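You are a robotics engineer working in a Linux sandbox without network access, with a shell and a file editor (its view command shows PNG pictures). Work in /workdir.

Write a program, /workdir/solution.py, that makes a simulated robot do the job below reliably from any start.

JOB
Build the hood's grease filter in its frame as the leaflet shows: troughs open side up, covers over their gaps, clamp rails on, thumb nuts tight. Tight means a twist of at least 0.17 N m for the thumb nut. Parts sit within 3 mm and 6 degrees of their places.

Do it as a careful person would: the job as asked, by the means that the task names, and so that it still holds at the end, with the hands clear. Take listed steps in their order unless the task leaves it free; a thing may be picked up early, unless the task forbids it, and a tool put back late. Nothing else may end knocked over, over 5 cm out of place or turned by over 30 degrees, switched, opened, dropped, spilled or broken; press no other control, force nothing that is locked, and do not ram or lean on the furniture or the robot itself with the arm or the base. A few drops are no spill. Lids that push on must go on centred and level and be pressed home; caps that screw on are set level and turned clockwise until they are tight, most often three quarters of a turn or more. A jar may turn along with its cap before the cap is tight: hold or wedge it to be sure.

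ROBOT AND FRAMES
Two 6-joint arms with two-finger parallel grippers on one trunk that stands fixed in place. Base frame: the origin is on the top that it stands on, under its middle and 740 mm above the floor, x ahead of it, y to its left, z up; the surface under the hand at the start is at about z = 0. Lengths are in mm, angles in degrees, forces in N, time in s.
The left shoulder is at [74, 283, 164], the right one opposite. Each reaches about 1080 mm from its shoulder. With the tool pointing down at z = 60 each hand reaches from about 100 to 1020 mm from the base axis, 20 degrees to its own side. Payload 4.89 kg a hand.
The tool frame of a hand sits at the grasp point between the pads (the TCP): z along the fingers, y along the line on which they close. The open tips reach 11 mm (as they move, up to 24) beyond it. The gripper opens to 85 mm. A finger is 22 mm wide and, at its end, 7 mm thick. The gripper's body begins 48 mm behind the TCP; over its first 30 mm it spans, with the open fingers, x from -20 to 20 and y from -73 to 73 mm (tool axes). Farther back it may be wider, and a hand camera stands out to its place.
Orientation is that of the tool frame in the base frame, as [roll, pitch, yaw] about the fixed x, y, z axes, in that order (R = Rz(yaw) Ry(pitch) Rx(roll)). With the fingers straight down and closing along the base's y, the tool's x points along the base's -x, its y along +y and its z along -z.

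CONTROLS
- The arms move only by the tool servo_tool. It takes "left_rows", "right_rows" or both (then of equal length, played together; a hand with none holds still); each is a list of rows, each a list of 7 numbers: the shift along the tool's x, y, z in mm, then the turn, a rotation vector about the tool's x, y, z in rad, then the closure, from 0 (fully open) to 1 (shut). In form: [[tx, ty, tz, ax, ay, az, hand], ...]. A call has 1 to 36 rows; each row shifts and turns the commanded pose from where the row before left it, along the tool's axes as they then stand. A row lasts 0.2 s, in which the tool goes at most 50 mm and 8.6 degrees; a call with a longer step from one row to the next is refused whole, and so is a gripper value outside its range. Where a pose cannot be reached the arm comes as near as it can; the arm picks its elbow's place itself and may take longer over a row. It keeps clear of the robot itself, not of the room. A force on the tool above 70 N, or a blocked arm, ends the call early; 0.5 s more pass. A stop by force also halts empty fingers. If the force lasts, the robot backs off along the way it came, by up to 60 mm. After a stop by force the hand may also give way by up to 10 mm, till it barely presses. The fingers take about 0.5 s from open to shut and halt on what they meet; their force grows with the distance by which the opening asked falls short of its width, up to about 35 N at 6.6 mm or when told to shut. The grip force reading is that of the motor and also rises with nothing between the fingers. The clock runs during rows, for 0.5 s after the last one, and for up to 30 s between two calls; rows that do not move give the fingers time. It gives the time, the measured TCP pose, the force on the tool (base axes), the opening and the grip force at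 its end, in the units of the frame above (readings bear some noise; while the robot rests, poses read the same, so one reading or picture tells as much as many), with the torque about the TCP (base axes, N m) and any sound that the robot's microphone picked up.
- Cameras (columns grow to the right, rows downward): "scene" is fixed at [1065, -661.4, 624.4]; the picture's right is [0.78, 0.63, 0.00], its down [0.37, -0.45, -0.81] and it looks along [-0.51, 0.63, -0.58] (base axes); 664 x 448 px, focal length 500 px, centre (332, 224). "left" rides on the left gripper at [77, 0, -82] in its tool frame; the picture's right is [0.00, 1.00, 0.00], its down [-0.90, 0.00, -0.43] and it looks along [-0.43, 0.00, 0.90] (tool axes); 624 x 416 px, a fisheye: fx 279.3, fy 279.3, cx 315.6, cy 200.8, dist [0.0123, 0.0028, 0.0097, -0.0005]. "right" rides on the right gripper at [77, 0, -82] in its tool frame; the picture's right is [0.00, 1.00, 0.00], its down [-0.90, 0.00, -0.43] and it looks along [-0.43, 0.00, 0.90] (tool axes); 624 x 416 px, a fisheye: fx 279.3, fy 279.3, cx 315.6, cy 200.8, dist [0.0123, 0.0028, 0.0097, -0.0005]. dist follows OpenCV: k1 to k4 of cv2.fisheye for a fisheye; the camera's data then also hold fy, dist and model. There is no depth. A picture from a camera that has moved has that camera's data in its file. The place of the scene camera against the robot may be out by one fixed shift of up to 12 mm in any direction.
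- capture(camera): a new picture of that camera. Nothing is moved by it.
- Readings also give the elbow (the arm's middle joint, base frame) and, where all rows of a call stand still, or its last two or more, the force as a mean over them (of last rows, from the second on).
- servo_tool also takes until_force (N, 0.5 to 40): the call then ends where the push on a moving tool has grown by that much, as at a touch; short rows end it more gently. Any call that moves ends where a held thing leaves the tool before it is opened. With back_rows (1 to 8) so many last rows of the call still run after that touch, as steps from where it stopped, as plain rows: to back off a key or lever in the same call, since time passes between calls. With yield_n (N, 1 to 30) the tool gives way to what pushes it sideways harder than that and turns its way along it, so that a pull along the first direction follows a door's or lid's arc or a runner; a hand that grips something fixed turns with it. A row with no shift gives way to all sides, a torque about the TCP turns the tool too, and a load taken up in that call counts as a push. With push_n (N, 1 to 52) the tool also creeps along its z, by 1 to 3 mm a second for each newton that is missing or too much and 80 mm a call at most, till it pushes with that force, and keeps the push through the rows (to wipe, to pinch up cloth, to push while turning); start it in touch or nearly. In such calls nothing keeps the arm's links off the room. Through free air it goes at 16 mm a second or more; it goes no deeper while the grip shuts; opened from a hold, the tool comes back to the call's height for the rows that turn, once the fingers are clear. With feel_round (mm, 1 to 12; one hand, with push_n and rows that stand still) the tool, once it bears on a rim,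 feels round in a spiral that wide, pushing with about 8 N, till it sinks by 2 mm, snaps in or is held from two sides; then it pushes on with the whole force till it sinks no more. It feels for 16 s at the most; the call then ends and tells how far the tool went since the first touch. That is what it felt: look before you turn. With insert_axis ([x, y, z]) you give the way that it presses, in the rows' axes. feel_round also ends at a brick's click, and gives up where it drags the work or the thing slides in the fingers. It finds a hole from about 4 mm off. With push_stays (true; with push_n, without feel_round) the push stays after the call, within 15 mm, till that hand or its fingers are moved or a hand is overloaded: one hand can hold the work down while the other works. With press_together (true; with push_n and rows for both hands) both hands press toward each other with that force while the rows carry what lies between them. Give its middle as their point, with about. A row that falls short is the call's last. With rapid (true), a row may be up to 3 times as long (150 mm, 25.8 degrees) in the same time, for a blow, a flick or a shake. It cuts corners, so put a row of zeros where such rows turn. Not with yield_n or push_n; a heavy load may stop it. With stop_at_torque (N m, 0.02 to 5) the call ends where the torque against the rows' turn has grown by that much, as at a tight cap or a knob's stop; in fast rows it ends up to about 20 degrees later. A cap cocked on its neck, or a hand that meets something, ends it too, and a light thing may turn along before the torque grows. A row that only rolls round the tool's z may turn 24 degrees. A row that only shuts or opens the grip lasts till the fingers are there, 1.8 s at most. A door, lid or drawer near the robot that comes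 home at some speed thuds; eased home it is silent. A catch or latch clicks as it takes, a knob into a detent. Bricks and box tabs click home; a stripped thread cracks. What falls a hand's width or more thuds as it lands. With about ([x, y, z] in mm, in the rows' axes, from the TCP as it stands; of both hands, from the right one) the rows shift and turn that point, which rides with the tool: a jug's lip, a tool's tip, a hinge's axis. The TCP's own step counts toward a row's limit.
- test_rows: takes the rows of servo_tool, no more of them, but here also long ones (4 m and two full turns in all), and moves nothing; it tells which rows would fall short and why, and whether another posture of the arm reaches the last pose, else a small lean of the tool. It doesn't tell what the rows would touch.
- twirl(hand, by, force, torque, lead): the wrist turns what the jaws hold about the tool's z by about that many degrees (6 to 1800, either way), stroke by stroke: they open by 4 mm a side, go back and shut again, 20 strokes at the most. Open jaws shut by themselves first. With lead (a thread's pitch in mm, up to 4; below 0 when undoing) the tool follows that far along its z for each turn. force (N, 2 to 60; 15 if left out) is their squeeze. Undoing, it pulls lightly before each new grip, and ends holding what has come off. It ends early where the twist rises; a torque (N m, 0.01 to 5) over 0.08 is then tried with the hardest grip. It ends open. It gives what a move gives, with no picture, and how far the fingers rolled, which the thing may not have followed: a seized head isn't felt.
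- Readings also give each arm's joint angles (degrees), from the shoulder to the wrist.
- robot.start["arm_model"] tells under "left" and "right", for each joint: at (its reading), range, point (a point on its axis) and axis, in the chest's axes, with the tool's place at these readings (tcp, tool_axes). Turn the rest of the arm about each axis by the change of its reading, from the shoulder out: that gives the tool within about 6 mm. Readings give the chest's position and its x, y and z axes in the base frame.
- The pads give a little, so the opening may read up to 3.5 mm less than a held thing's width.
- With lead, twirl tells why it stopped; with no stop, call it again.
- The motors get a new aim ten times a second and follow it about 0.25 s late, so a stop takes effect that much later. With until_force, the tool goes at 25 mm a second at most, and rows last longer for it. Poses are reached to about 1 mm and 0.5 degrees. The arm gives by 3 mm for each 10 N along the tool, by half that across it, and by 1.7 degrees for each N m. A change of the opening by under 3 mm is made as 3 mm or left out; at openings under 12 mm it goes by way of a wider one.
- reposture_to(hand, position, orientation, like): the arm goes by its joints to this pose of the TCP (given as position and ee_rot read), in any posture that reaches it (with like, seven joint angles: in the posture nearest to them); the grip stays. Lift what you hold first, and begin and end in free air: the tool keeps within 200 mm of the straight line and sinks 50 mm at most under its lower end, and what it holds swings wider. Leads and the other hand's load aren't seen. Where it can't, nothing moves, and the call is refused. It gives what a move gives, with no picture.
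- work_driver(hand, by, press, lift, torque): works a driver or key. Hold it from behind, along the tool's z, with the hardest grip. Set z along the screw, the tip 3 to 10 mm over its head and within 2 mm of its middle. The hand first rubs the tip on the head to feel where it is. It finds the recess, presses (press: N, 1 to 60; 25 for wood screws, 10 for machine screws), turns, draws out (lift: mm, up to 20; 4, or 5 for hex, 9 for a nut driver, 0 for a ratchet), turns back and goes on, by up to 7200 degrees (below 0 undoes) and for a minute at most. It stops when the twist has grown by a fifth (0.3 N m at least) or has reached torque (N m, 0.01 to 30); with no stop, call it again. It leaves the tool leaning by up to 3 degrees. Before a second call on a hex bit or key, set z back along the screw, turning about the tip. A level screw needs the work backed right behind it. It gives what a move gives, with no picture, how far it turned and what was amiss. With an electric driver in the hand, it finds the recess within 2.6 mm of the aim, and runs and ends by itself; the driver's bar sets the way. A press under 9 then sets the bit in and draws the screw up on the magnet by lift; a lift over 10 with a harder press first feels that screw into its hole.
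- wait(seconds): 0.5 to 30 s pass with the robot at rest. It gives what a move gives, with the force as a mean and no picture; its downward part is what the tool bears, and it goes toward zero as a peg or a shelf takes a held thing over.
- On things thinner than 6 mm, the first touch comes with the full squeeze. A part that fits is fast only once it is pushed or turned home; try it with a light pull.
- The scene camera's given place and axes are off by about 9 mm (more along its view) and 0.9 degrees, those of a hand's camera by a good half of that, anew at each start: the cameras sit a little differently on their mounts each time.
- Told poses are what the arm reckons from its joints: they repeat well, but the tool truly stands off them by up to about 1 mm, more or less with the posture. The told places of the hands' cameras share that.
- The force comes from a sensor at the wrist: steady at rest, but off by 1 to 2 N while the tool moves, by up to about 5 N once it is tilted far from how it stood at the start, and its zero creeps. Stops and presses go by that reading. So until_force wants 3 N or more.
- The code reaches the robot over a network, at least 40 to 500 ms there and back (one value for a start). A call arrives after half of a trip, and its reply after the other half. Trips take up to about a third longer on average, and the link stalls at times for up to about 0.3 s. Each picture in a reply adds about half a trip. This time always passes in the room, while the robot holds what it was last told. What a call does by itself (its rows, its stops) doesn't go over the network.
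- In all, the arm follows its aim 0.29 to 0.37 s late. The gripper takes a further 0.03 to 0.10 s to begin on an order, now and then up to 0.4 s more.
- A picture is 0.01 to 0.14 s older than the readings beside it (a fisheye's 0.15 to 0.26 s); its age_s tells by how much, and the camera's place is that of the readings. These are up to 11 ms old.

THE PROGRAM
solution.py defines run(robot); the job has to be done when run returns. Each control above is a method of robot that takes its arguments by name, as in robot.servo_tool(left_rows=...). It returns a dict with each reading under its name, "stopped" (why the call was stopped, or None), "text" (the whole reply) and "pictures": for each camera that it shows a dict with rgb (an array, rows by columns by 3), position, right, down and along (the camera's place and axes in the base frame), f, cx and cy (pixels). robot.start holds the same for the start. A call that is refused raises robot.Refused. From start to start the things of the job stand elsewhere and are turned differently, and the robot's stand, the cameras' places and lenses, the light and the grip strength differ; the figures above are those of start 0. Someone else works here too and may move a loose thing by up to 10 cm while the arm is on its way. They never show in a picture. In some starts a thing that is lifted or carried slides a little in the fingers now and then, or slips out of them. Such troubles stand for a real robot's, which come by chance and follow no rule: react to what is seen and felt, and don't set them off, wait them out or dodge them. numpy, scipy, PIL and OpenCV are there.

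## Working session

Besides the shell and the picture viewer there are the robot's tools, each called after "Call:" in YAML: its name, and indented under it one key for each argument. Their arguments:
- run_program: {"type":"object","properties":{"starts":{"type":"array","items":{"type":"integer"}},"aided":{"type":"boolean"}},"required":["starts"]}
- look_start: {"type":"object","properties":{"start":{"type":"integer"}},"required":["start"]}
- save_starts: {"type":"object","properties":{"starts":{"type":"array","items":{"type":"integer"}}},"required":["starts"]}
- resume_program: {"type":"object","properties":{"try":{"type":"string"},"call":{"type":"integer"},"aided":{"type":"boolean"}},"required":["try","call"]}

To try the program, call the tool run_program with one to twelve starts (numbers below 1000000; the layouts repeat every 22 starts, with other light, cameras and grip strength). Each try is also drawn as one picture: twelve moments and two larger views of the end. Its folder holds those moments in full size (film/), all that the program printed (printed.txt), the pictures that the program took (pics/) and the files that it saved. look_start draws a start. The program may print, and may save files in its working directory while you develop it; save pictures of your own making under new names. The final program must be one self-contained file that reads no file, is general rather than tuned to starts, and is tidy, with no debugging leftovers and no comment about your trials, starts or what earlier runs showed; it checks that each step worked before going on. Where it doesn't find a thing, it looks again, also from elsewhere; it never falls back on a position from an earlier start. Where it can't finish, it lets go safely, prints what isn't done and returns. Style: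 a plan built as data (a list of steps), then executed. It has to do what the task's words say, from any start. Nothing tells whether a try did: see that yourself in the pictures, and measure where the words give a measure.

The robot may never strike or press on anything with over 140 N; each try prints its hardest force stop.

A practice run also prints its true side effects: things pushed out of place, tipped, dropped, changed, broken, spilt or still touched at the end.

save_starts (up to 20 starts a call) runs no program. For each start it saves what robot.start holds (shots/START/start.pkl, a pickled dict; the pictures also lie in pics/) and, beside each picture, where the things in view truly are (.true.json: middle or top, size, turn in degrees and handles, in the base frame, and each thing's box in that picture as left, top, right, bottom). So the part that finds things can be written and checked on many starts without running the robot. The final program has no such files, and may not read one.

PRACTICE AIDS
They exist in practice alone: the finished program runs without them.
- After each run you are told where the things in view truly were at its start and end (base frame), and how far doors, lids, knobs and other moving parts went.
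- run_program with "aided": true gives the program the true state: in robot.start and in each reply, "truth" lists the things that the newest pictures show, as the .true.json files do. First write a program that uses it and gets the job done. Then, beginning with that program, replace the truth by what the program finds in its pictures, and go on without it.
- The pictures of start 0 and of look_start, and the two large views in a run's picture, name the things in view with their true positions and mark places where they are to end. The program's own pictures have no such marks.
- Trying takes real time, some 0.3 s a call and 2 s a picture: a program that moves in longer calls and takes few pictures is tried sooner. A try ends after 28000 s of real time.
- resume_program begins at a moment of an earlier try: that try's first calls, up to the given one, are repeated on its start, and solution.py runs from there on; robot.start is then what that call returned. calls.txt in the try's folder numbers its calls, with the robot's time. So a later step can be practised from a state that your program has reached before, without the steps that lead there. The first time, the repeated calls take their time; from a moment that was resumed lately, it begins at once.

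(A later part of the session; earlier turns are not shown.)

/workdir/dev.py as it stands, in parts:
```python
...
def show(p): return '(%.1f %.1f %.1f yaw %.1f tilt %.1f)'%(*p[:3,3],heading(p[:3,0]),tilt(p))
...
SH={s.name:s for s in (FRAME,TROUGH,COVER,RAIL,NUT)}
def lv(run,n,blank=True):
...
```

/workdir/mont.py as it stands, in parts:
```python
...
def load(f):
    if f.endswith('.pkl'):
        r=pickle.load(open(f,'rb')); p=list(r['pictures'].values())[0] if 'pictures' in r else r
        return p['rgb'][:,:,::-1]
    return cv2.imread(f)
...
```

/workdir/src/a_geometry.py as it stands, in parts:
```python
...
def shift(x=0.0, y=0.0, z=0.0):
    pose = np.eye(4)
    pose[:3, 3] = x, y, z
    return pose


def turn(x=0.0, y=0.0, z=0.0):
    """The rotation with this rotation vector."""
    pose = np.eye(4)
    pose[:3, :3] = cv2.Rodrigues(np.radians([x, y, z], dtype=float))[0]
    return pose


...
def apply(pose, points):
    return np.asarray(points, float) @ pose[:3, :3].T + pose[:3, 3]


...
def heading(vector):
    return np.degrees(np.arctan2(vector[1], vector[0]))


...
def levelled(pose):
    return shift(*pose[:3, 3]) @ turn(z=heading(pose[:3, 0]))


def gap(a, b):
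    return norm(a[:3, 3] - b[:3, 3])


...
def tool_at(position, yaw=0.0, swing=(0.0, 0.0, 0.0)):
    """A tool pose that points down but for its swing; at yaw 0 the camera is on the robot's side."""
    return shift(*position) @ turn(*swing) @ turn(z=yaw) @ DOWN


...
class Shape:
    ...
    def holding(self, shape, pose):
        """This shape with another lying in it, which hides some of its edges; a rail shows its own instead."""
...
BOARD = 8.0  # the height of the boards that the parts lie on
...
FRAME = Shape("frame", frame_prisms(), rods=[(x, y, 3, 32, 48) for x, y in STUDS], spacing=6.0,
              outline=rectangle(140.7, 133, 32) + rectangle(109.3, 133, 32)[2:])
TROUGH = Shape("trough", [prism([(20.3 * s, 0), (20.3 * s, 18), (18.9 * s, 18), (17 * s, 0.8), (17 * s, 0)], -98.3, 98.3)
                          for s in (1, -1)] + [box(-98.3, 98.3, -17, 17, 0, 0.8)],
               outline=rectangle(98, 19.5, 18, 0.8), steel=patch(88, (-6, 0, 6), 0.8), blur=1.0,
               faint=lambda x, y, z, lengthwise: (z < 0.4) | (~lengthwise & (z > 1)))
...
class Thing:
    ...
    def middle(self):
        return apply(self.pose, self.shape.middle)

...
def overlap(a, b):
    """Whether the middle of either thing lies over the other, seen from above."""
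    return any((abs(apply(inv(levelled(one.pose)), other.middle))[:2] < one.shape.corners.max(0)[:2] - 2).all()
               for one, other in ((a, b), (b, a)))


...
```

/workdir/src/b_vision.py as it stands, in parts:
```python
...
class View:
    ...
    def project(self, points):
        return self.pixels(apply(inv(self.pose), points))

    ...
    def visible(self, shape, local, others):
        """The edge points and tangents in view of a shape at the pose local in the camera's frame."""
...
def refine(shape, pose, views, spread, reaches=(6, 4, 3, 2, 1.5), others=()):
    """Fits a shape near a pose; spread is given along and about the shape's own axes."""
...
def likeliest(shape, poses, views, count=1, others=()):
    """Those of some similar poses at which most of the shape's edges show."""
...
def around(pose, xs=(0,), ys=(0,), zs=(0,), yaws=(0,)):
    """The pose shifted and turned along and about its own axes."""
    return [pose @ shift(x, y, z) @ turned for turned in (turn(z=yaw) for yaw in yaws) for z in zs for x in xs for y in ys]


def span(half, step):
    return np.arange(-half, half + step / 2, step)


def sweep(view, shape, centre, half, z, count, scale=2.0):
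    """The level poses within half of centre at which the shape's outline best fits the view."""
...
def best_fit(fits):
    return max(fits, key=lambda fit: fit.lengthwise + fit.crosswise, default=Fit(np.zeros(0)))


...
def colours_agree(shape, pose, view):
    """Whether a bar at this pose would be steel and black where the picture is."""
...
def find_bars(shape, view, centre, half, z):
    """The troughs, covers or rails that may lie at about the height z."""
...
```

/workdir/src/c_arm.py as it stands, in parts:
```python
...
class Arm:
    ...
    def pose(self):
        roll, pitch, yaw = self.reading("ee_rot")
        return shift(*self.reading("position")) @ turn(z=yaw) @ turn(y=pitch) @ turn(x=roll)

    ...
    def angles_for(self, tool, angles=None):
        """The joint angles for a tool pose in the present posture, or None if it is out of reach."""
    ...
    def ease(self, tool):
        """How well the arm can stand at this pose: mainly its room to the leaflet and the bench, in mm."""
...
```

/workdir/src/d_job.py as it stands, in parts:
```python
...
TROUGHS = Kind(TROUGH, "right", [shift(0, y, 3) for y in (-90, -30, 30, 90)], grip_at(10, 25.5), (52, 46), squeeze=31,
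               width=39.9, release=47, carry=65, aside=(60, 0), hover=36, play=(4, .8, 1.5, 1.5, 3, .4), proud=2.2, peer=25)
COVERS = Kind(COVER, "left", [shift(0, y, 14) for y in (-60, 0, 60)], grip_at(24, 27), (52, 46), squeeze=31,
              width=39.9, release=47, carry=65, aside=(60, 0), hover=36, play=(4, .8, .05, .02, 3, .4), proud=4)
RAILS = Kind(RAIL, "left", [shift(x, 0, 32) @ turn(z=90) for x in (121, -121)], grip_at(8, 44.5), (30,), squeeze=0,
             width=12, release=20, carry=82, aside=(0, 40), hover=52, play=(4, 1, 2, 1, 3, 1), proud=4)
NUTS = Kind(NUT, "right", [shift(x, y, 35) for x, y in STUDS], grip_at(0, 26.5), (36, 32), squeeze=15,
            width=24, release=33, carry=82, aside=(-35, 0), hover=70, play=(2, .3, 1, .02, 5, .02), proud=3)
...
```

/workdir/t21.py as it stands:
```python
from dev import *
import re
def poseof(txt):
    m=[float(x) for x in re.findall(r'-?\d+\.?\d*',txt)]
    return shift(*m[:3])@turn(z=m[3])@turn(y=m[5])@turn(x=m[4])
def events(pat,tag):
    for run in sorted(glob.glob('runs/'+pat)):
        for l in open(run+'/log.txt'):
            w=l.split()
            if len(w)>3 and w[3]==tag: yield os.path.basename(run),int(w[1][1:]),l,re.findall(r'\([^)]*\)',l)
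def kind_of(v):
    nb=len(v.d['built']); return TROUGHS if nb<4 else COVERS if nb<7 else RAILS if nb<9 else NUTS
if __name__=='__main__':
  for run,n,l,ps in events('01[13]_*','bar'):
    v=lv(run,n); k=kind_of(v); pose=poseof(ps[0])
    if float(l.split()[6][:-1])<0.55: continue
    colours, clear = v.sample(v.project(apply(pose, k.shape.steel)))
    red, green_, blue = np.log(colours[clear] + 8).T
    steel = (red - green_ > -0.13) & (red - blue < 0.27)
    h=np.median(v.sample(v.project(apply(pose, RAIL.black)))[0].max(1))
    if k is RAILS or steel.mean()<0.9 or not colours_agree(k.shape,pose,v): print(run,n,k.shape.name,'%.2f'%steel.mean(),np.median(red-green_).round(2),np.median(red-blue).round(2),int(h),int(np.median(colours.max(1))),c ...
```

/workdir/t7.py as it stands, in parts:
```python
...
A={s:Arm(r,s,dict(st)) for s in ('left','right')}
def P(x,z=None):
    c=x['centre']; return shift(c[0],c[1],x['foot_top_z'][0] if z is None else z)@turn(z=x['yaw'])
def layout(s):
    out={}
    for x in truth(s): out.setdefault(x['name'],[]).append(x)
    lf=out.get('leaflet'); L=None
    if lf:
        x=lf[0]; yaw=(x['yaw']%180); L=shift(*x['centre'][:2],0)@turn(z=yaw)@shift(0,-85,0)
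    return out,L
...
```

View /workdir/view/a.png

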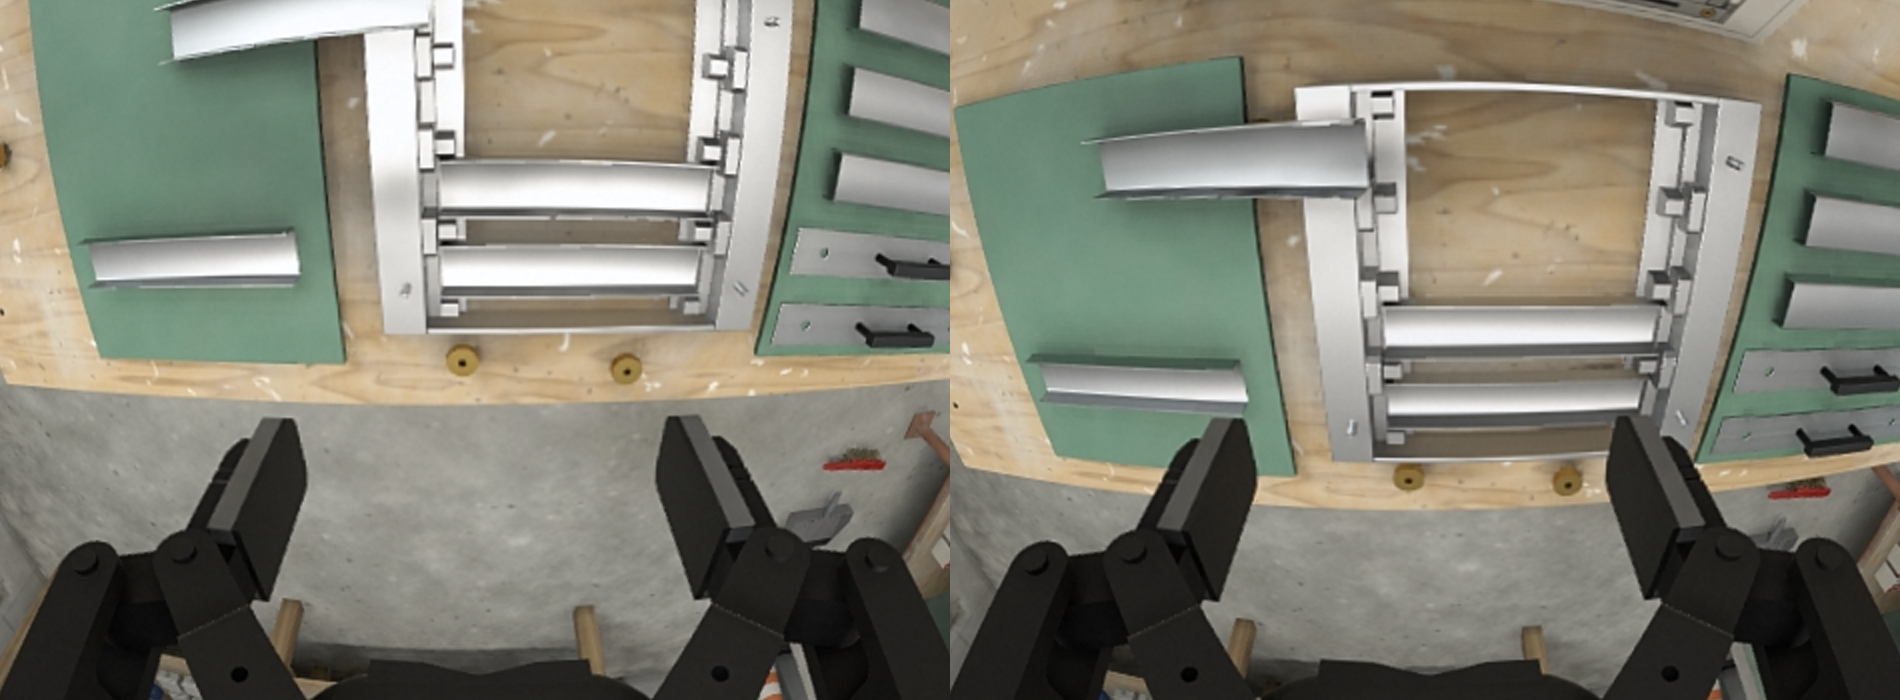

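```bash
cd /workdir && cat > t23.py <<'E'
from t21 import *
def strike(v,shape,pose,others,w=3):
    points, tangents = v.visible(shape, inv(v.pose) @ pose, others)
    if not len(points): return
    ends = [v.project(apply(pose, points + s * tangents)) for s in (-3, 3)]
    return np.stack(ends, 1).round().astype(np.int32)
def prep(v,drop=0,w=3):
    built=[Thing(SH[n],p) for n,p in v.d['built']]; built=built[:len(built)-drop]
    sh=FRAME
    for b in built: sh=sh.holding(b.shape,b.pose)
    F=Thing(sh,v.frame.pose)
    if w:
        segs=[strike(v,b.shape,F.pose@b.pose,[F]) for b in [Thing(FRAME,np.eye(4))]+built]
        for s in segs:
            if s is not None: cv2.polylines(v.clear,s,False,0,w)
        vars(v).pop('directions',None)
    return F,built
if __name__=='__main__':
  w=int(sys.argv[1]); n=0
  for run,p,l,ps in events(sys.argv[2],'scan'):
    v=lv(run,p); k=kind_of(v)
    if k is NUTS or abs(v.d['tool'][1,3]-v.frame.pose[1,3])>150: continue
    F,built=prep(v,0,w)
    centre = np.r_[np.clip(v.pose[0, 3] + 60, 420, 520), v.pose[1, 3]]
    found=[b for z in (BOARD,30) for b in find_bars(k.shape,v,centre,240,z) if overlap(b,F) or gap(b.pose,F.pose)<260]
    T=[t for t in v.truth if k.shape.name.split()[-1] in t['name']]
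    txt=[]
    for b in sorted(found,key=lambda b:-b.sure):
        d=min([norm(b.middle[:2]-t['centre'][:2]) for t in T] or [99])
        txt.append('%s(%.0f %.0f %.0f y%.0f)%.2f'%('R' if d<25 else 'F',*b.pose[:3,3],heading(b.pose[:3,0]),b.sure))
    print(run[4:],p,k.shape.name,len(built),' '.join(txt[:6]))
    n+=1
    if n>=int(sys.argv[3]): break
E
python3 t23.py 0 013_start121 8; echo; python3 t23.py 3 013_start121 8; echo;  python3 t23.py 2 013_start121 8
```

```text
start121 25 trough 2 F(463 192 28 y-0)0.90 R(574 111 30 y90)0.86 R(518 98 30 y90)0.84 R(595 109 32 y90)0.83 R(582 98 30 y90)0.81 F(466 201 9 y-0)0.81
start121 26 trough 2 F(460 191 29 y-0)0.86 F(552 108 31 y90)0.85 R(511 111 28 y90)0.85 R(511 97 29 y90)0.84 R(538 108 32 y90)0.82 R(523 108 7 y90)0.76
start121 28 trough 2 F(463 192 28 y-0)0.88 R(574 101 30 y90)0.87 R(523 110 9 y90)0.83 R(518 97 30 y90)0.82 R(544 108 32 y90)0.80 F(466 200 9 y-0)0.78
start121 29 trough 2 F(460 191 29 y-0)0.84 R(511 97 29 y90)0.83 F(552 108 31 y90)0.82 R(538 108 32 y90)0.76 F(410 200 11 y179)0.73 R(511 111 29 y90)0.71
start121 32 trough 2 R(518 98 31 y90)0.89 R(574 98 30 y90)0.87 R(524 109 7 y90)0.85 F(463 192 29 y-0)0.85 R(593 108 6 y90)0.83 F(466 201 9 y-0)0.81
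start121 33 trough 2 R(523 110 10 y90)0.83 R(519 115 26 y90)0.82 R(596 113 29 y90)0.74 R(604 109 11 y90)0.69 R(545 109 32 y90)0.69 R(576 115 27 y90)0.67
start121 35 trough 2 F(463 192 28 y-0)0.89 R(518 97 30 y90)0.87 R(574 110 30 y90)0.83 R(595 110 31 y90)0.81 F(466 201 9 y180)0.80 R(582 97 30 y90)0.79
start121 36 trough 2 R(523 110 10 y90)0.85 R(519 115 26 y90)0.81 R(596 113 29 y90)0.76 R(519 104 26 y90)0.75 R(545 109 33 y90)0.74 R(576 115 27 y90)0.72

start121 25 trough 2 R(399 -69 31 y93)0.80 R(399 -82 8 y91)0.54 F(555 99 8 y91)0.51
start121 26 trough 2 R(401 -67 31 y88)0.71 R(400 -90 31 y88)0.56 R(403 -81 9 y89)0.51 F(283 39 9 y85)0.45
start121 28 trough 2 R(399 -70 30 y93)0.81 R(581 94 28 y89)0.76 F(547 95 30 y88)0.70 R(402 -82 9 y91)0.55 R(530 105 8 y90)0.47
start121 29 trough 2 R(401 -67 31 y88)0.73 R(401 -82 9 y90)0.52 R(393 -72 28 y89)0.47 R(410 -83 7 y83)0.46 F(284 37 9 y84)0.36
start121 32 trough 2 R(399 -69 31 y93)0.83 F(544 95 30 y89)0.69 F(554 92 8 y89)0.65 R(529 105 8 y90)0.59 R(546 116 30 y89)0.56 R(402 -82 9 y91)0.55
start121 33 trough 2 R(398 -64 30 y95)0.70 R(403 -77 11 y89)0.68 R(393 -81 9 y95)0.63
start121 35 trough 2 R(399 -69 31 y93)0.81 R(581 103 28 y89)0.67 R(401 -85 7 y90)0.66 F(546 101 30 y89)0.53 F(448 235 30 y-2)0.41 R(530 101 8 y90)0.38
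start121 36 trough 2 R(398 -64 31 y95)0.70 R(399 -78 10 y94)0.69 R(401 -94 32 y95)0.49

start121 25 trough 2 F(555 93 9 y88)0.81 R(399 -68 32 y93)0.79 R(605 100 8 y90)0.74 R(401 -86 6 y91)0.70 R(546 112 30 y87)0.70 F(557 101 32 y89)0.69
start121 26 trough 2 R(587 96 31 y90)0.98 R(569 96 29 y90)0.85 F(555 95 28 y90)0.84 R(515 95 30 y90)0.76 R(538 96 32 y90)0.74 R(400 -66 32 y88)0.73
start121 28 trough 2 F(546 96 30 y89)0.89 R(591 108 32 y90)0.88 R(525 108 30 y90)0.85 F(553 93 9 y88)0.84 R(399 -70 30 y93)0.84 R(576 108 30 y90)0.81
start121 29 trough 2 R(589 103 30 y90)0.79 F(497 100 30 y89)0.77 R(397 -86 7 y88)0.74 R(400 -70 31 y88)0.73 R(407 -86 5 y88)0.73 R(543 95 28 y90)0.72
start121 32 trough 2 F(544 96 29 y90)0.88 R(515 96 29 y90)0.87 R(399 -70 31 y93)0.83 F(554 93 7 y89)0.81 R(520 108 29 y90)0.78 R(528 96 29 y90)0.77
start121 33 trough 2 R(517 107 28 y90)0.85 R(398 -64 30 y95)0.75 R(575 112 29 y89)0.67 F(524 194 30 y-0)0.66 F(466 25 31 y-0)0.63 R(527 109 34 y90)0.60
start121 35 trough 2 R(399 -71 29 y93)0.80 R(527 96 31 y90)0.74 F(553 93 9 y89)0.71 R(520 102 29 y89)0.70 R(574 102 30 y92)0.68 R(401 -86 6 y90)0.67
start121 36 trough 2 R(398 -64 30 y95)0.80 R(399 -84 7 y93)0.70 F(525 194 30 y-0)0.70 R(577 112 27 y89)0.66 R(521 107 28 y93)0.65 R(516 109 33 y91)0.63
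```

```bash
cd /workdir && cat > t24.py <<'E'
from t23 import *
def cands(run,p,drop):
    v=lv(run,p); v0=lv(run,p); nb=len(v.d['built'])-drop
    k=TROUGHS if nb<4 else COVERS if nb<7 else RAILS if nb<9 else None
    if k is None or nb<0 or abs(v.d['tool'][1,3]-v.frame.pose[1,3])>150: return
    F,built=prep(v,drop,3)
    last=F.pose@v.d['built'][-1][1] if drop else None
    centre = np.r_[np.clip(v.pose[0, 3] + 60, 420, 520), v.pose[1, 3]]
    found=[b for z in (BOARD,30) for b in find_bars(k.shape,v,centre,240,z) if overlap(b,F)]
    txt=[]
    for b in found:
        loc=inv(v.pose)@b.pose
        b.ratio=len(v.visible(b.shape,loc,())[0])/max(1,len(v0.visible(b.shape,loc,())[0])); b.sure*=b.ratio
    for b in sorted(found,key=lambda b:-b.sure):
        real=drop and norm((b.pose-last)[:2,3])<20 or (run.endswith('121') and p<50 and norm(b.pose[:2,3]-(400,-80))<30)
        if b.sure>0.25 or real: txt.append('%s(%.0f %.0f %.0f y%.0f)%.2f/%.2f'%('R' if real else 'F',*b.pose[:3,3],heading(b.pose[:3,0]),b.sure,b.ratio))
    print(run[4:],p,k.shape.name,len(built),'drop' if drop else '',' '.join(txt[:4]))
seen=set()
for run,p,l,ps in events('01[13]_*','scan'):
    v=lv(run,p); key=(run,len(v.d['built']),round(v.d['tool'][2,3]/20))
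    if key in seen: continue
    seen.add(key)
    for drop in (0,1): cands(run,p,drop)
E
python3 t24.py
```

```text
start88 74 clamp rail 8 drop 
start88 80 clamp rail 8 drop 
start91 20 trough 1  
start91 20 trough 0 drop R(458 83 31 y175)0.37/0.69
start97 31 trough 2  F(492 39 7 y86)0.37/0.78 F(488 9 29 y88)0.32/0.78 F(460 38 30 y94)0.30/0.76 F(493 18 29 y87)0.26/0.74
start97 31 trough 1 drop F(457 41 10 y89)0.57/0.83 F(489 29 8 y85)0.26/0.77
start115 62 clamp rail 8 drop 
start115 69 clamp rail 8 drop R(500 -16 7 y1)0.49/0.79 F(567 244 29 y1)0.26/0.66
start115 70 clamp rail 8 drop 
start118 60 clamp rail 8 drop 
start118 73 clamp rail 8 drop 
start118 74 clamp rail 8 drop 
start121 25 trough 2  
start121 25 trough 1 drop R(525 112 8 y88)0.51/0.73 R(518 113 30 y90)0.48/0.66 F(550 113 29 y89)0.28/0.57
start121 26 trough 2  
start121 26 trough 1 drop R(521 92 10 y90)0.39/0.73 R(522 126 8 y89)0.34/0.72
start122 25 trough 2  F(502 72 8 y88)0.29/0.51
start122 25 trough 1 drop F(541 34 7 y88)0.56/0.74 F(530 36 11 y88)0.54/0.72 F(559 34 8 y88)0.44/0.52 F(500 71 9 y88)0.38/0.74
start122 43 cover 5  F(444 97 30 y85)0.39/0.76 F(442 59 31 y89)0.38/0.63 F(424 80 32 y87)0.36/0.65 F(418 53 5 y87)0.35/0.54
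start122 43 cover 4 drop F(444 97 30 y85)0.39/0.76 F(442 59 31 y89)0.38/0.63 F(424 80 32 y87)0.36/0.65 F(418 53 5 y87)0.35/0.54
start122 50 cover 6  F(444 98 29 y85)0.41/0.76 F(521 48 6 y88)0.37/0.85 F(496 49 6 y90)0.32/0.86 F(533 47 5 y90)0.30/0.67
start122 50 cover 5 drop F(527 48 4 y88)0.42/0.64 F(444 98 29 y85)0.41/0.76 F(585 52 30 y89)0.27/0.49 R(522 55 26 y87)0.25/0.61
start125 57 cover 5  F(494 53 6 y90)0.46/0.62 F(486 46 27 y90)0.32/0.60 F(385 69 31 y90)0.29/0.62 F(395 69 30 y89)0.25/0.51
start125 57 cover 4 drop F(486 46 27 y90)0.31/0.57 F(570 53 8 y90)0.30/0.46 F(385 69 31 y90)0.29/0.62 F(395 69 30 y89)0.25/0.51
start125 81 clamp rail 8 drop 
start125 91 clamp rail 8 drop 
start131 33 trough 3  F(548 -44 29 y85)0.39/0.49
start131 33 trough 2 drop F(422 -53 6 y85)0.45/0.76 F(548 -44 29 y85)0.39/0.49 R(425 -36 30 y84)0.36/0.74
start131 82 clamp rail 8 drop 
start131 92 clamp rail 8 drop 
```

```bash
cd /workdir && cat > t25.py <<'E'
from t21 import *
def test(run,p,q,k):
    v=lv(run,p); ref=lv(run,q); F=v.frame
    print(run,p,q,len(v.d['built']),len(ref.d['built']),v.d['side'],ref.d['side'],v.d['tool'][:3,3],ref.d['tool'][:3,3])
    centre = np.r_[np.clip(v.pose[0, 3] + 60, 420, 520), v.pose[1, 3]]
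    found=[b for z in (BOARD,30) for b in find_bars(k.shape,v,centre,240,z) if overlap(b,F) or gap(b.pose,F.pose)<230]
    T=[t for t in v.truth if k.shape.name.split()[-1] in t['name']]
    out=[]
    for b in found:
        a,o=(refine(b.shape,b.pose,[w],(.5,.5,.5,.3,.3,.3),(2,1.5)) for w in (v,ref))
        out.append((a.share-o.share,'(%.0f %.0f %.0f y%.0f) %.2f-%.2f'%(*b.pose[:3,3],heading(b.pose[:3,0]),a.share,o.share)))
    print('   ',len(found),' '.join(t for _,t in sorted(out,reverse=True)[:5]))
    print('    built',[show(F.pose@p) for n,p in v.d['built'][len(ref.d['built']):]])
for run in sorted(glob.glob('runs/01[13]_*')):
    run=os.path.basename(run); L=[]
    for f in sorted(glob.glob(f'runs/{run}/v*.pkl')):
        d=pickle.load(open(f,'rb'))
        if norm(d['tool'][:3,3]-(520,40,300))<3 and d['mount'] is not None: L.append((int(f[-7:-4]),d['side'][0],len(d['built'])))
    print(run,L)
test('013_start121',28,25,TROUGHS); test('013_start121',32,25,TROUGHS)
test('013_start122',50,43,COVERS)
E
python3 t25.py
```

```text
011_start88 [(80, 'r', 9), (87, 'r', 9), (90, 'r', 9), (95, 'r', 9), (100, 'r', 9), (118, 'r', 9)]
011_start91 [(10, 'r', 0), (20, 'r', 1), (41, 'r', 2), (44, 'r', 2), (49, 'r', 2), (52, 'r', 2), (57, 'r', 2), (60, 'r', 2), (65, 'r', 2), (67, 'r', 2), (72, 'r', 2), (75, 'r', 2), (80, 'r', 2), (83, 'r', 2), (88, 'r', 2)]
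011_start94 [(50, 'l', 4), (52, 'l', 4), (53, 'l', 4), (56, 'l', 4), (60, 'l', 4), (61, 'l', 4)]
011_start97 [(31, 'r', 2), (34, 'r', 2), (46, 'r', 2), (51, 'r', 2), (54, 'r', 2), (59, 'r', 2), (61, 'r', 2), (66, 'r', 2), (69, 'r', 2), (74, 'r', 2)]
013_start115 [(69, 'r', 9), (75, 'r', 9), (81, 'r', 9), (94, 'r', 9), (107, 'r', 9), (120, 'r', 9), (125, 'r', 9), (130, 'r', 9), (137, 'r', 9), (155, 'r', 10), (165, 'r', 11), (175, 'r', 11), (176, 'r', 11), (177, 'r', 11), (178, 'r', 11), (179, 'r', 11), (180, 'r', 11), (181, 'r', 11), (182, 'r', 11), (183, 'r', 11)]
013_start118 [(73, 'r', 9), (85, 'r', 10), (97, 'r', 11), (106, 'r', 12), (119, 'r', 12)]
013_start121 [(25, 'r', 2), (28, 'r', 2), (32, 'r', 2), (35, 'r', 2), (38, 'r', 2), (41, 'r', 2), (44, 'r', 2), (52, 'r', 2), (56, 'r', 2)]
013_start122 [(25, 'r', 2), (43, 'l', 5), (50, 'l', 6), (55, 'l', 6), (57, 'l', 6), (62, 'l', 6), (63, 'l', 6), (68, 'l', 6), (69, 'l', 6), (74, 'l', 6), (81, 'l', 6), (82, 'l', 6), (87, 'l', 6), (88, 'l', 6), (93, 'l', 6), (94, 'l', 6), (99, 'l', 6), (100, 'l', 6), (105, 'l', 6)]
013_start125 [(57, 'l', 5), (88, 'r', 9), (96, 'r', 9), (104, 'r', 9), (113, 'r', 10), (121, 'r', 10), (124, 'r', 10), (127, 'r', 10), (130, 'r', 10), (133, 'r', 10), (139, 'r', 10), (142, 'r', 10), (145, 'r', 10)]
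013_start131 [(33, 'r', 3), (57, 'l', 7), (75, 'l', 8), (89, 'r', 9), (103, 'r', 10), (111, 'r', 10), (117, 'r', 10), (123, 'r', 10), (138, 'r', 10), (144, 'r', 10), (157, 'r', 10), (165, 'r', 10), (173, 'r', 10)]
013_start121 28 25 2 2 right right [520.   39.9 300.3] [519.9  40.4 299.5]
    15 (455 233 10 y179) 0.58-0.50 (574 101 30 y90) 0.86-0.80 (557 107 31 y89) 0.51-0.47 (544 108 32 y90) 0.80-0.77 (593 108 6 y90) 0.71-0.69
    built []
013_start121 32 25 2 2 right right [519.8  39.7 300. ] [519.9  40.4 299.5]
    16 (554 108 32 y90) 0.50-0.38 (582 110 30 y89) 0.60-0.49 (593 108 6 y90) 0.81-0.71 (518 98 31 y90) 0.83-0.74 (574 98 30 y90) 0.88-0.79
    built []
013_start122 50 43 6 5 left left [520.5  41.6 299. ] [518.9  40.1 299.7]
    25 (503 55 22 y87) 0.94-0.67 (504 55 12 y87) 0.96-0.75 (469 60 8 y86) 0.72-0.53 (410 60 22 y93) 0.45-0.36 (414 55 4 y89) 0.70-0.62
    built ['(503.1 54.7 14.0 yaw -92.7 tilt 0.0)']
```

```bash
cd /workdir && cat > t26.py <<'E'
from t21 import *
def rp(p): return '(%.0f %.0f %.0f y%.0f r%.0f p%.0f)'%(*p[:3,3],*Rotation.from_matrix(p[:3,:3]).as_euler("ZYX",degrees=True)[[0,2,1]])
def tipped(shape,pose,ways): return [pose@shift(*shape.middle)@turn(*w)@shift(*-shape.middle) for w in ways]
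for p in (25,26,28,29,33,36):
    v=lv('013_start121',p); centre = np.r_[np.clip(v.pose[0, 3] + 60, 420, 520), v.pose[1, 3]]
    for z in (8,30):
      for pose in sweep(v,TROUGH,centre,240,z,16):
        if norm(pose[:2,3]-(400,-80))>40: continue
        t=time.time()
        fits=[refine(TROUGH,s,[v],[10,5,10,4,6,3]) for s in tipped(TROUGH,pose,[(0,0),(11,0),(-11,0),(0,14),(0,-14)])]
        b=best_fit(fits)
        print(p,z,rp(pose),colours_agree(TROUGH,pose,v),'->',rp(b.pose),'%.2f %.2f'%(b.lengthwise,b.crosswise),'%.2fs'%(time.time()-t))
E
python3 t26.py
```

```text
25 8 (399 -86 8 y90 r0 p0) True -> (399 -83 24 y91 r2 p-10) 0.78 0.84 0.05s
25 30 (399 -72 30 y92 r0 p0) True -> (400 -68 36 y93 r-3 p-2) 0.75 0.89 0.05s
26 8 (402 -86 8 y88 r0 p0) True -> (403 -84 18 y89 r-2 p-7) 0.63 0.86 0.05s
26 30 (398 -70 30 y86 r0 p0) True -> (399 -67 37 y89 r0 p-4) 0.71 0.89 0.05s
28 8 (400 -85 8 y90 r0 p0) True -> (399 -85 25 y91 r2 p-11) 0.78 0.81 0.05s
28 30 (402 -71 30 y90 r0 p0) True -> (401 -68 40 y92 r0 p-4) 0.71 0.89 0.05s
29 8 (402 -85 8 y88 r0 p0) True -> (404 -87 8 y90 r-10 p-3) 0.61 0.81 0.05s
29 30 (402 -69 30 y86 r0 p0) True -> (400 -68 36 y88 r0 p-3) 0.73 0.81 0.05s
33 8 (398 -86 8 y90 r0 p0) True -> (397 -87 22 y92 r3 p-10) 0.86 0.84 0.05s
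33 8 (412 -86 8 y94 r0 p0) False -> (409 -84 12 y93 r-10 p-3) 0.30 0.78 0.05s
33 30 (402 -66 30 y94 r0 p0) True -> (401 -62 33 y93 r-6 p-1) 0.47 0.97 0.05s
36 8 (398 -86 8 y90 r0 p0) True -> (397 -89 18 y91 r1 p-9) 0.54 0.89 0.05s
36 8 (412 -86 8 y94 r0 p0) False -> (407 -83 13 y94 r0 p-3) 0.38 0.78 0.05s
36 30 (402 -66 30 y94 r0 p0) True -> (399 -64 29 y93 r-3 p1) 0.53 0.92 0.05s
36 30 (414 -64 30 y92 r0 p0) False -> (411 -62 33 y92 r-9 p-0) 0.30 0.89 0.05s
```

```bash
cd /workdir && cat > t27.py <<'E'
from t21 import *
def rp(p): return '(%.0f %.0f %.0f y%.0f r%.0f p%.0f)'%(*p[:3,3],*Rotation.from_matrix(p[:3,:3]).as_euler("ZYX",degrees=True)[[0,2,1]])
def tipped(shape,pose,ways): return [pose@shift(*shape.middle)@turn(*w)@shift(*-shape.middle) for w in ways]
def fit_slanted(shape,pose,views,others=()):
    ways=[(roll,pitch) for roll in span(16,16) for pitch in span(18,6)]
    starts=[likeliest(shape,around(s,span(24,4),span(6,1.5),span(4,4),span(3,1.5)),views,1,others)[0] for z in span(12,12) for s in tipped(shape,shift(z=z)@levelled(pose),ways)]
    fits=[refine(shape,s,views,[8,5,8,6,6,3],others=others) for s in starts]
    return sorted(fits,key=lambda f:-f.lengthwise-f.crosswise)
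for ps in ((25,26),(28,29),(32,33),(35,36)):
    vs=[lv('013_start121',p) for p in ps]
    for pose in (shift(400,-68,32)@turn(z=92),shift(402,-86,8)@turn(z=88)):
        t=time.time()
        fs=fit_slanted(TROUGH,pose,vs,[vs[0].frame])
        print(ps,' '.join(rp(b.pose)+'%.2f %.2f'%(b.lengthwise,b.crosswise) for b in fs[:3]),'%.2fs'%(time.time()-t))
E
python3 t27.py
```

```text
(25, 26) (400 -84 32 y91 r-2 p-14)0.86 0.84 (400 -84 32 y91 r-2 p-14)0.85 0.84 (400 -84 32 y91 r-1 p-14)0.86 0.82 8.01s
(25, 26) (400 -84 32 y91 r-1 p-13)0.84 0.82 (400 -84 31 y91 r-2 p-13)0.83 0.80 (399 -86 25 y91 r1 p-12)0.68 0.82 7.92s
(28, 29) (400 -85 31 y91 r-1 p-13)0.79 0.82 (400 -85 31 y91 r-1 p-13)0.79 0.81 (400 -85 32 y91 r-1 p-14)0.80 0.80 8.22s
(28, 29) (400 -85 31 y91 r-2 p-13)0.76 0.82 (400 -85 31 y91 r-1 p-13)0.79 0.78 (400 -77 9 y90 r-0 p5)0.58 0.92 8.17s
(32, 33) (399 -85 30 y91 r3 p-13)0.77 0.82 (400 -84 32 y91 r1 p-14)0.79 0.79 (399 -85 30 y91 r2 p-13)0.75 0.82 7.59s
(32, 33) (399 -83 29 y91 r3 p-11)0.78 0.85 (399 -83 29 y91 r3 p-12)0.78 0.82 (399 -85 30 y91 r3 p-13)0.77 0.82 7.67s
(35, 36) (400 -82 32 y91 r3 p-12)0.76 0.92 (400 -83 35 y91 r2 p-14)0.81 0.85 (399 -82 31 y91 r3 p-12)0.77 0.89 7.52s
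(35, 36) (399 -82 31 y91 r3 p-12)0.80 0.86 (399 -85 30 y91 r3 p-13)0.78 0.85 (399 -83 30 y91 r2 p-12)0.76 0.86 8.40s
```

```bash
cd /workdir && cat > t28.py <<'E'
from t7 import *
for s in range(22):
    out,L=layout(s); F=P(out['filter frame'][0],0)
    for a in A.values(): a.leaflet=L
    nuts=[x['centre'] for x in out['thumb nut']]
    def e(a,c,z=40): return max(A[a].ease(tool_at((c[0],c[1],z),y)) for y in (0,90,180,270))
    print('L%d'%s,' '.join('(%.0f %.0f)R%.0f'%(c[0],c[1],e('right',c))+('/L%.0f'%e('left',c) if c[1]>100 or e('right',c)<10 else '') for c in nuts),'| studsL',[int(e('left',(F@se)[:3,3],70)) for se in NUTS.seats])
E
python3 t28.py
```

```text
L0 (654 -439)R24 (584 -480)R24 (684 -52)R25 (624 -180)R25 | studsL [24, 24, -1000, 24]
L1 (638 -239)R25 (648 -456)R24 (671 -111)R25 (583 -447)R24 | studsL [24, 24, -1000, 24]
L2 (524 -493)R24 (594 -504)R24 (659 20)R25 (692 -351)R25 | studsL [24, 24, -1000, 19]
L3 (534 -474)R24 (658 -313)R25 (614 -454)R24 (669 -179)R25 | studsL [-1000, 24, 19, 24]
L4 (674 -128)R25 (641 -265)R25 (433 -429)R24 (612 -456)R24 | studsL [24, 24, -1000, 24]
L5 (683 -290)R25 (685 -151)R25 (656 72)R25 (419 -334)R25 | studsL [14, -33, -1000, -14]
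L6 (703 -318)R25 (613 -203)R25 (625 -400)R25 (626 -140)R25 | studsL [24, 24, 24, -1000]
L7 (699 -57)R25 (671 -295)R25 (638 -222)R25 (674 -393)R25 | studsL [24, 24, -1000, 24]
L8 (645 22)R25 (470 -328)R25 (693 -255)R25 (682 183)R25/L-40 | studsL [24, -12, -1000, 8]
L9 (489 -451)R24 (673 -13)R25 (682 83)R25 (655 -107)R25 | studsL [24, 24, -1000, 21]
L10 (501 -495)R24 (583 -460)R24 (535 -162)R25 (648 -123)R25 | studsL [24, 24, -1000, 22]
L11 (468 -388)R24 (663 26)R25 (394 -62)R25 (674 158)R25/L25 | studsL [24, 24, 14, 24]
L12 (651 -368)R25 (678 -262)R25 (687 -62)R25 (352 -179)R25 | studsL [24, 24, -1000, 24]
L13 (692 -355)R25 (684 -214)R25 (662 -35)R25 (538 -490)R24 | studsL [24, 24, -1000, 18]
L14 (202 -282)R-1000/L-1000 (664 -467)R24 (678 -194)R25 (665 -86)R25 | studsL [24, 24, -1000, 16]
L15 (388 -389)R24 (643 -409)R25 (651 8)R25 (564 -431)R24 | studsL [24, -1000, 24, 24]
L16 (615 -428)R24 (668 -298)R25 (645 -350)R25 (651 49)R25 | studsL [24, 24, 24, -1000]
L17 (621 -222)R25 (374 -459)R24 (689 -406)R25 (686 -94)R25 | studsL [24, 24, -1000, 14]
L18 (675 -107)R25 (497 -163)R25 (625 -463)R24 (643 -23)R25 | studsL [24, 24, -1000, 21]
L19 (681 -389)R25 (644 -82)R25 (629 -333)R25 (653 -452)R24 | studsL [24, 24, -1000, 12]
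L20 (668 -459)R24 (463 -472)R24 (620 -361)R25 (665 -68)R25 | studsL [24, 24, -1000, 24]
L21 (628 -400)R25 (634 -185)R25 (668 -271)R25 (655 -78)R25 | studsL [24, 24, -1000, -1000]
```

```bash
cd /workdir && python3 - <<'E'
from t7 import *
out,L=layout(14)
for x in out['thumb nut']: print(x)
print(L[:3,3],heading(L[:3,0])); print({k:[ (x['centre'],x['yaw']) for x in v] for k,v in out.items() if k!='thumb nut'})
for f in glob.glob('shots/14/pics/*.true.json'):
    t=json.load(open(f)); t=t if isinstance(t,list) else t.get('things',t)
    print(f,[(x['centre'],x.get('box')) for x in t if x['name']=='thumb nut'])
E
ls shots/14/pics runs/007_start14
```

```text
{'name': 'thumb nut', 'centre': [202.0, -282.0, 8.0], 'size': [25.0, 25.0, 15.0], 'yaw': 89.0, 'tilt': 0, 'foot_top_z': [0.0, 15.0]}
{'name': 'thumb nut', 'centre': [664.0, -467.0, 8.0], 'size': [25.0, 25.0, 15.0], 'yaw': -121.0, 'tilt': 0, 'foot_top_z': [0.0, 15.0], 'box': [19, 213, 28, 224]}
{'name': 'thumb nut', 'centre': [678.0, -194.0, 10.0], 'size': [25.0, 25.0, 15.0], 'yaw': -149.0, 'tilt': 56, 'foot_top_z': [-7.0, 28.0], 'box': [90, 225, 104, 235]}
{'name': 'thumb nut', 'centre': [665.0, -86.0, 8.0], 'size': [25.0, 25.0, 15.0], 'yaw': 76.0, 'tilt': 0, 'foot_top_z': [0.0, 15.0], 'box': [129, 219, 143, 235]}
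runs/007_start14:
L0.pkl
L1.pkl
L2.pkl
L3.pkl
R0.pkl
R1.pkl
R2.pkl
R3.pkl
R4.pkl
calls.txt
cover.pkl
film
film.png
nut00.pkl
nut01.pkl
nut10.pkl
nut20.pkl
pics
printed.txt
rail.pkl
solution.py
trough.pkl

shots/14/pics:
000_left.json
000_left.png
000_left.true.json
000_right.json
000_right.png
000_right.true.json
000_scene.json
000_scene.png
000_scene.true.jsonTraceback (most recent call last):
  File "<stdin>", line 4, in <module>
TypeError: 'NoneType' object is not subscriptable
```

Call:
look_start:
  start: 14

```text
clock: 0.0
left_position: [511.7, 229.9, 296.1]
left_ee_rot: [-180.0, 0.1, -179.9]
left_wrist_force: [0.0, 0.0, 0.0]
left_wrist_torque: [0.0, 0.0, 0.0]
left_width: 85.3
left_grip_force: 0.1
left_joint angles: [7.0, -2.4, 0.0, 99.8, 97.5, 90.0, 7.1]
left_elbow: [42.0, 415.1, 589.0]
right_position: [535.5, -166.5, 324.3]
right_ee_rot: [180.0, 0.0, -180.0]
right_wrist_force: [0.0, 0.0, 0.0]
right_wrist_torque: [0.0, 0.0, 0.0]
right_width: 85.3
right_grip_force: 0.2
right_joint angles: [13.6, 4.1, 0.0, 89.1, 93.1, 90.0, 13.6]
right_elbow: [87.9, -406.0, 588.1]
chest position: [0.0, -0.2, 164.1]
chest axes: [[1.0, 0.0, 0.0], [0.0, 1.0, 0.0], [0.0, 0.0, 1.0]]
pictures: runs/014_start14/pics/000_scene.png, runs/014_start14/pics/000_right.png, runs/014_start14/pics/000_left.png
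```

View /workdir/runs/014_start14/pics/000_scene.png

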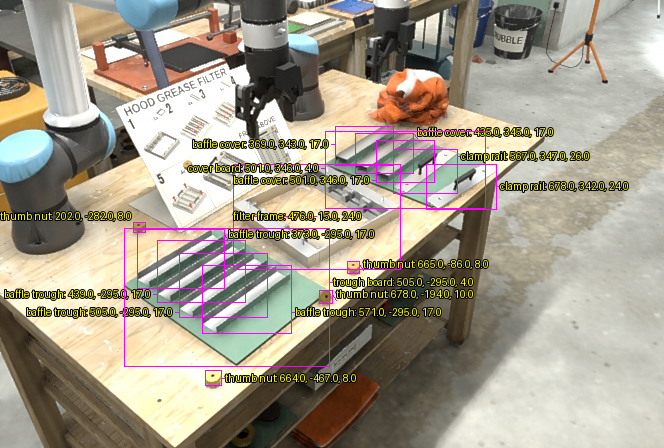

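```bash
cd /workdir && cat > t29.py <<'E'
from t7 import *
a=A['right']; print(a.limits.T); print(a.pivots.round())
v=None
for f in sorted(glob.glob('runs/007_start14/*.pkl')):
    d=pickle.load(open(f,'rb'))
    for t in d.get('truth',[]):
        if t['name']=='leaflet': v=t
print(v)
L=shift(*v['centre'][:2],0)@turn(z=v['yaw']%180)@shift(0,-85,0) if v else None
a.leaflet=L
for z in (26,105):
  for pitch in (15,20,25,30,35,40):
    row=[]
    for yaw in range(0,360,30):
        t=tool_at((202,-282,10.5),yaw)@turn(y=pitch)@shift(z=10.5-z)
        q=a.angles_for(t)
        row.append('     .     ' if q is None else '%4.0f/%3.0f/%3.0f'%(a.ease(t),q[0],q[2]))
    print(z,pitch,' '.join(row))
t=tool_at((202,-282,10.5),180)@turn(y=30); print(t.round(2), apply(t,[77,0,-82]))
E
python3 t29.py
```

```text
[[-170.  -95.    2.  -66. -170. -175.]
 [ 170.  112.  164.  273.  170.  175.]]
[[  60. -420.  164.]
 [  35. -284.  164.]
 [  69. -411.  589.]
 [ 450. -340.  532.]
 [ 427. -216.  532.]
 [ 525. -197.  432.]]
{'name': 'leaflet', 'centre': [139.0, -28.0, 133.0], 'size': [420.0, 193.0, 265.0], 'yaw': 80.0, 'tilt': 0, 'foot_top_z': [0.0, 265.0]}
26 15  -17/  1/157    2/ 10/156    1/ 17/156   -1/ 23/159      .           .           .           .           .           .           .       -28/ -9/160
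26 20  -17/  1/154    6/ 12/152    2/ 21/153   -7/ 28/157      .           .           .           .           .           .           .       -28/-11/158
26 25  -17/  1/152    9/ 13/149    3/ 24/150  -12/ 32/154      .           .           .           .           .           .           .       -27/-13/156
26 30  -17/  1/149   12/ 14/146    3/ 26/147  -16/ 36/152  -27/ 42/159      .           .           .           .           .           .       -26/-14/155
26 35  -17/  1/146   14/ 15/143    3/ 28/144  -19/ 39/149  -36/ 46/158      .           .           .           .           .        16/-36/161  -25/-16/153
26 40  -17/  1/144   13/ 16/140    2/ 30/141  -21/ 41/146  -43/ 50/156      .           .           .           .           .        21/-38/160  -24/-16/151
105 15  -17/  1/146    6/ 12/145   24/ 21/146   24/ 28/148   23/ 30/153   22/ 26/158      .           .           .       -37/-43/153  -15/-25/152  -28/-11/149
105 20  -17/  1/144   10/ 13/142   24/ 24/142   21/ 33/146   15/ 38/152    8/ 36/158      .           .           .       -48/-59/152  -31/-30/152  -27/-13/148
105 25  -17/  1/141   14/ 15/138   24/ 27/139   17/ 38/143    2/ 45/150   -8/ 45/159      .           .           .       -48/-72/152  -25/-35/151  -25/-15/146
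105 30  -17/  1/138   16/ 16/135   24/ 30/136   12/ 42/141  -10/ 51/149  -34/ 54/159      .           .           .       -14/-80/154   -5/-38/151  -24/-17/144
105 35  -17/  1/135   19/ 17/132   24/ 32/133    7/ 45/138 -1000/ 56/147      .           .           .           .        18/-83/155   19/-41/150  -22/-18/142
105 40  -17/  1/133   16/ 18/129   24/ 33/130    1/ 48/135      .           .           .           .           .        25/-85/157   25/-43/150  -21/-19/140
[[   0.87   -0.      0.5   202.  ]
 [  -0.     -1.     -0.   -282.  ]
 [   0.5     0.     -0.87   10.5 ]
 [   0.      0.      0.      1.  ]] [ 227.68 -282.    120.01]
```

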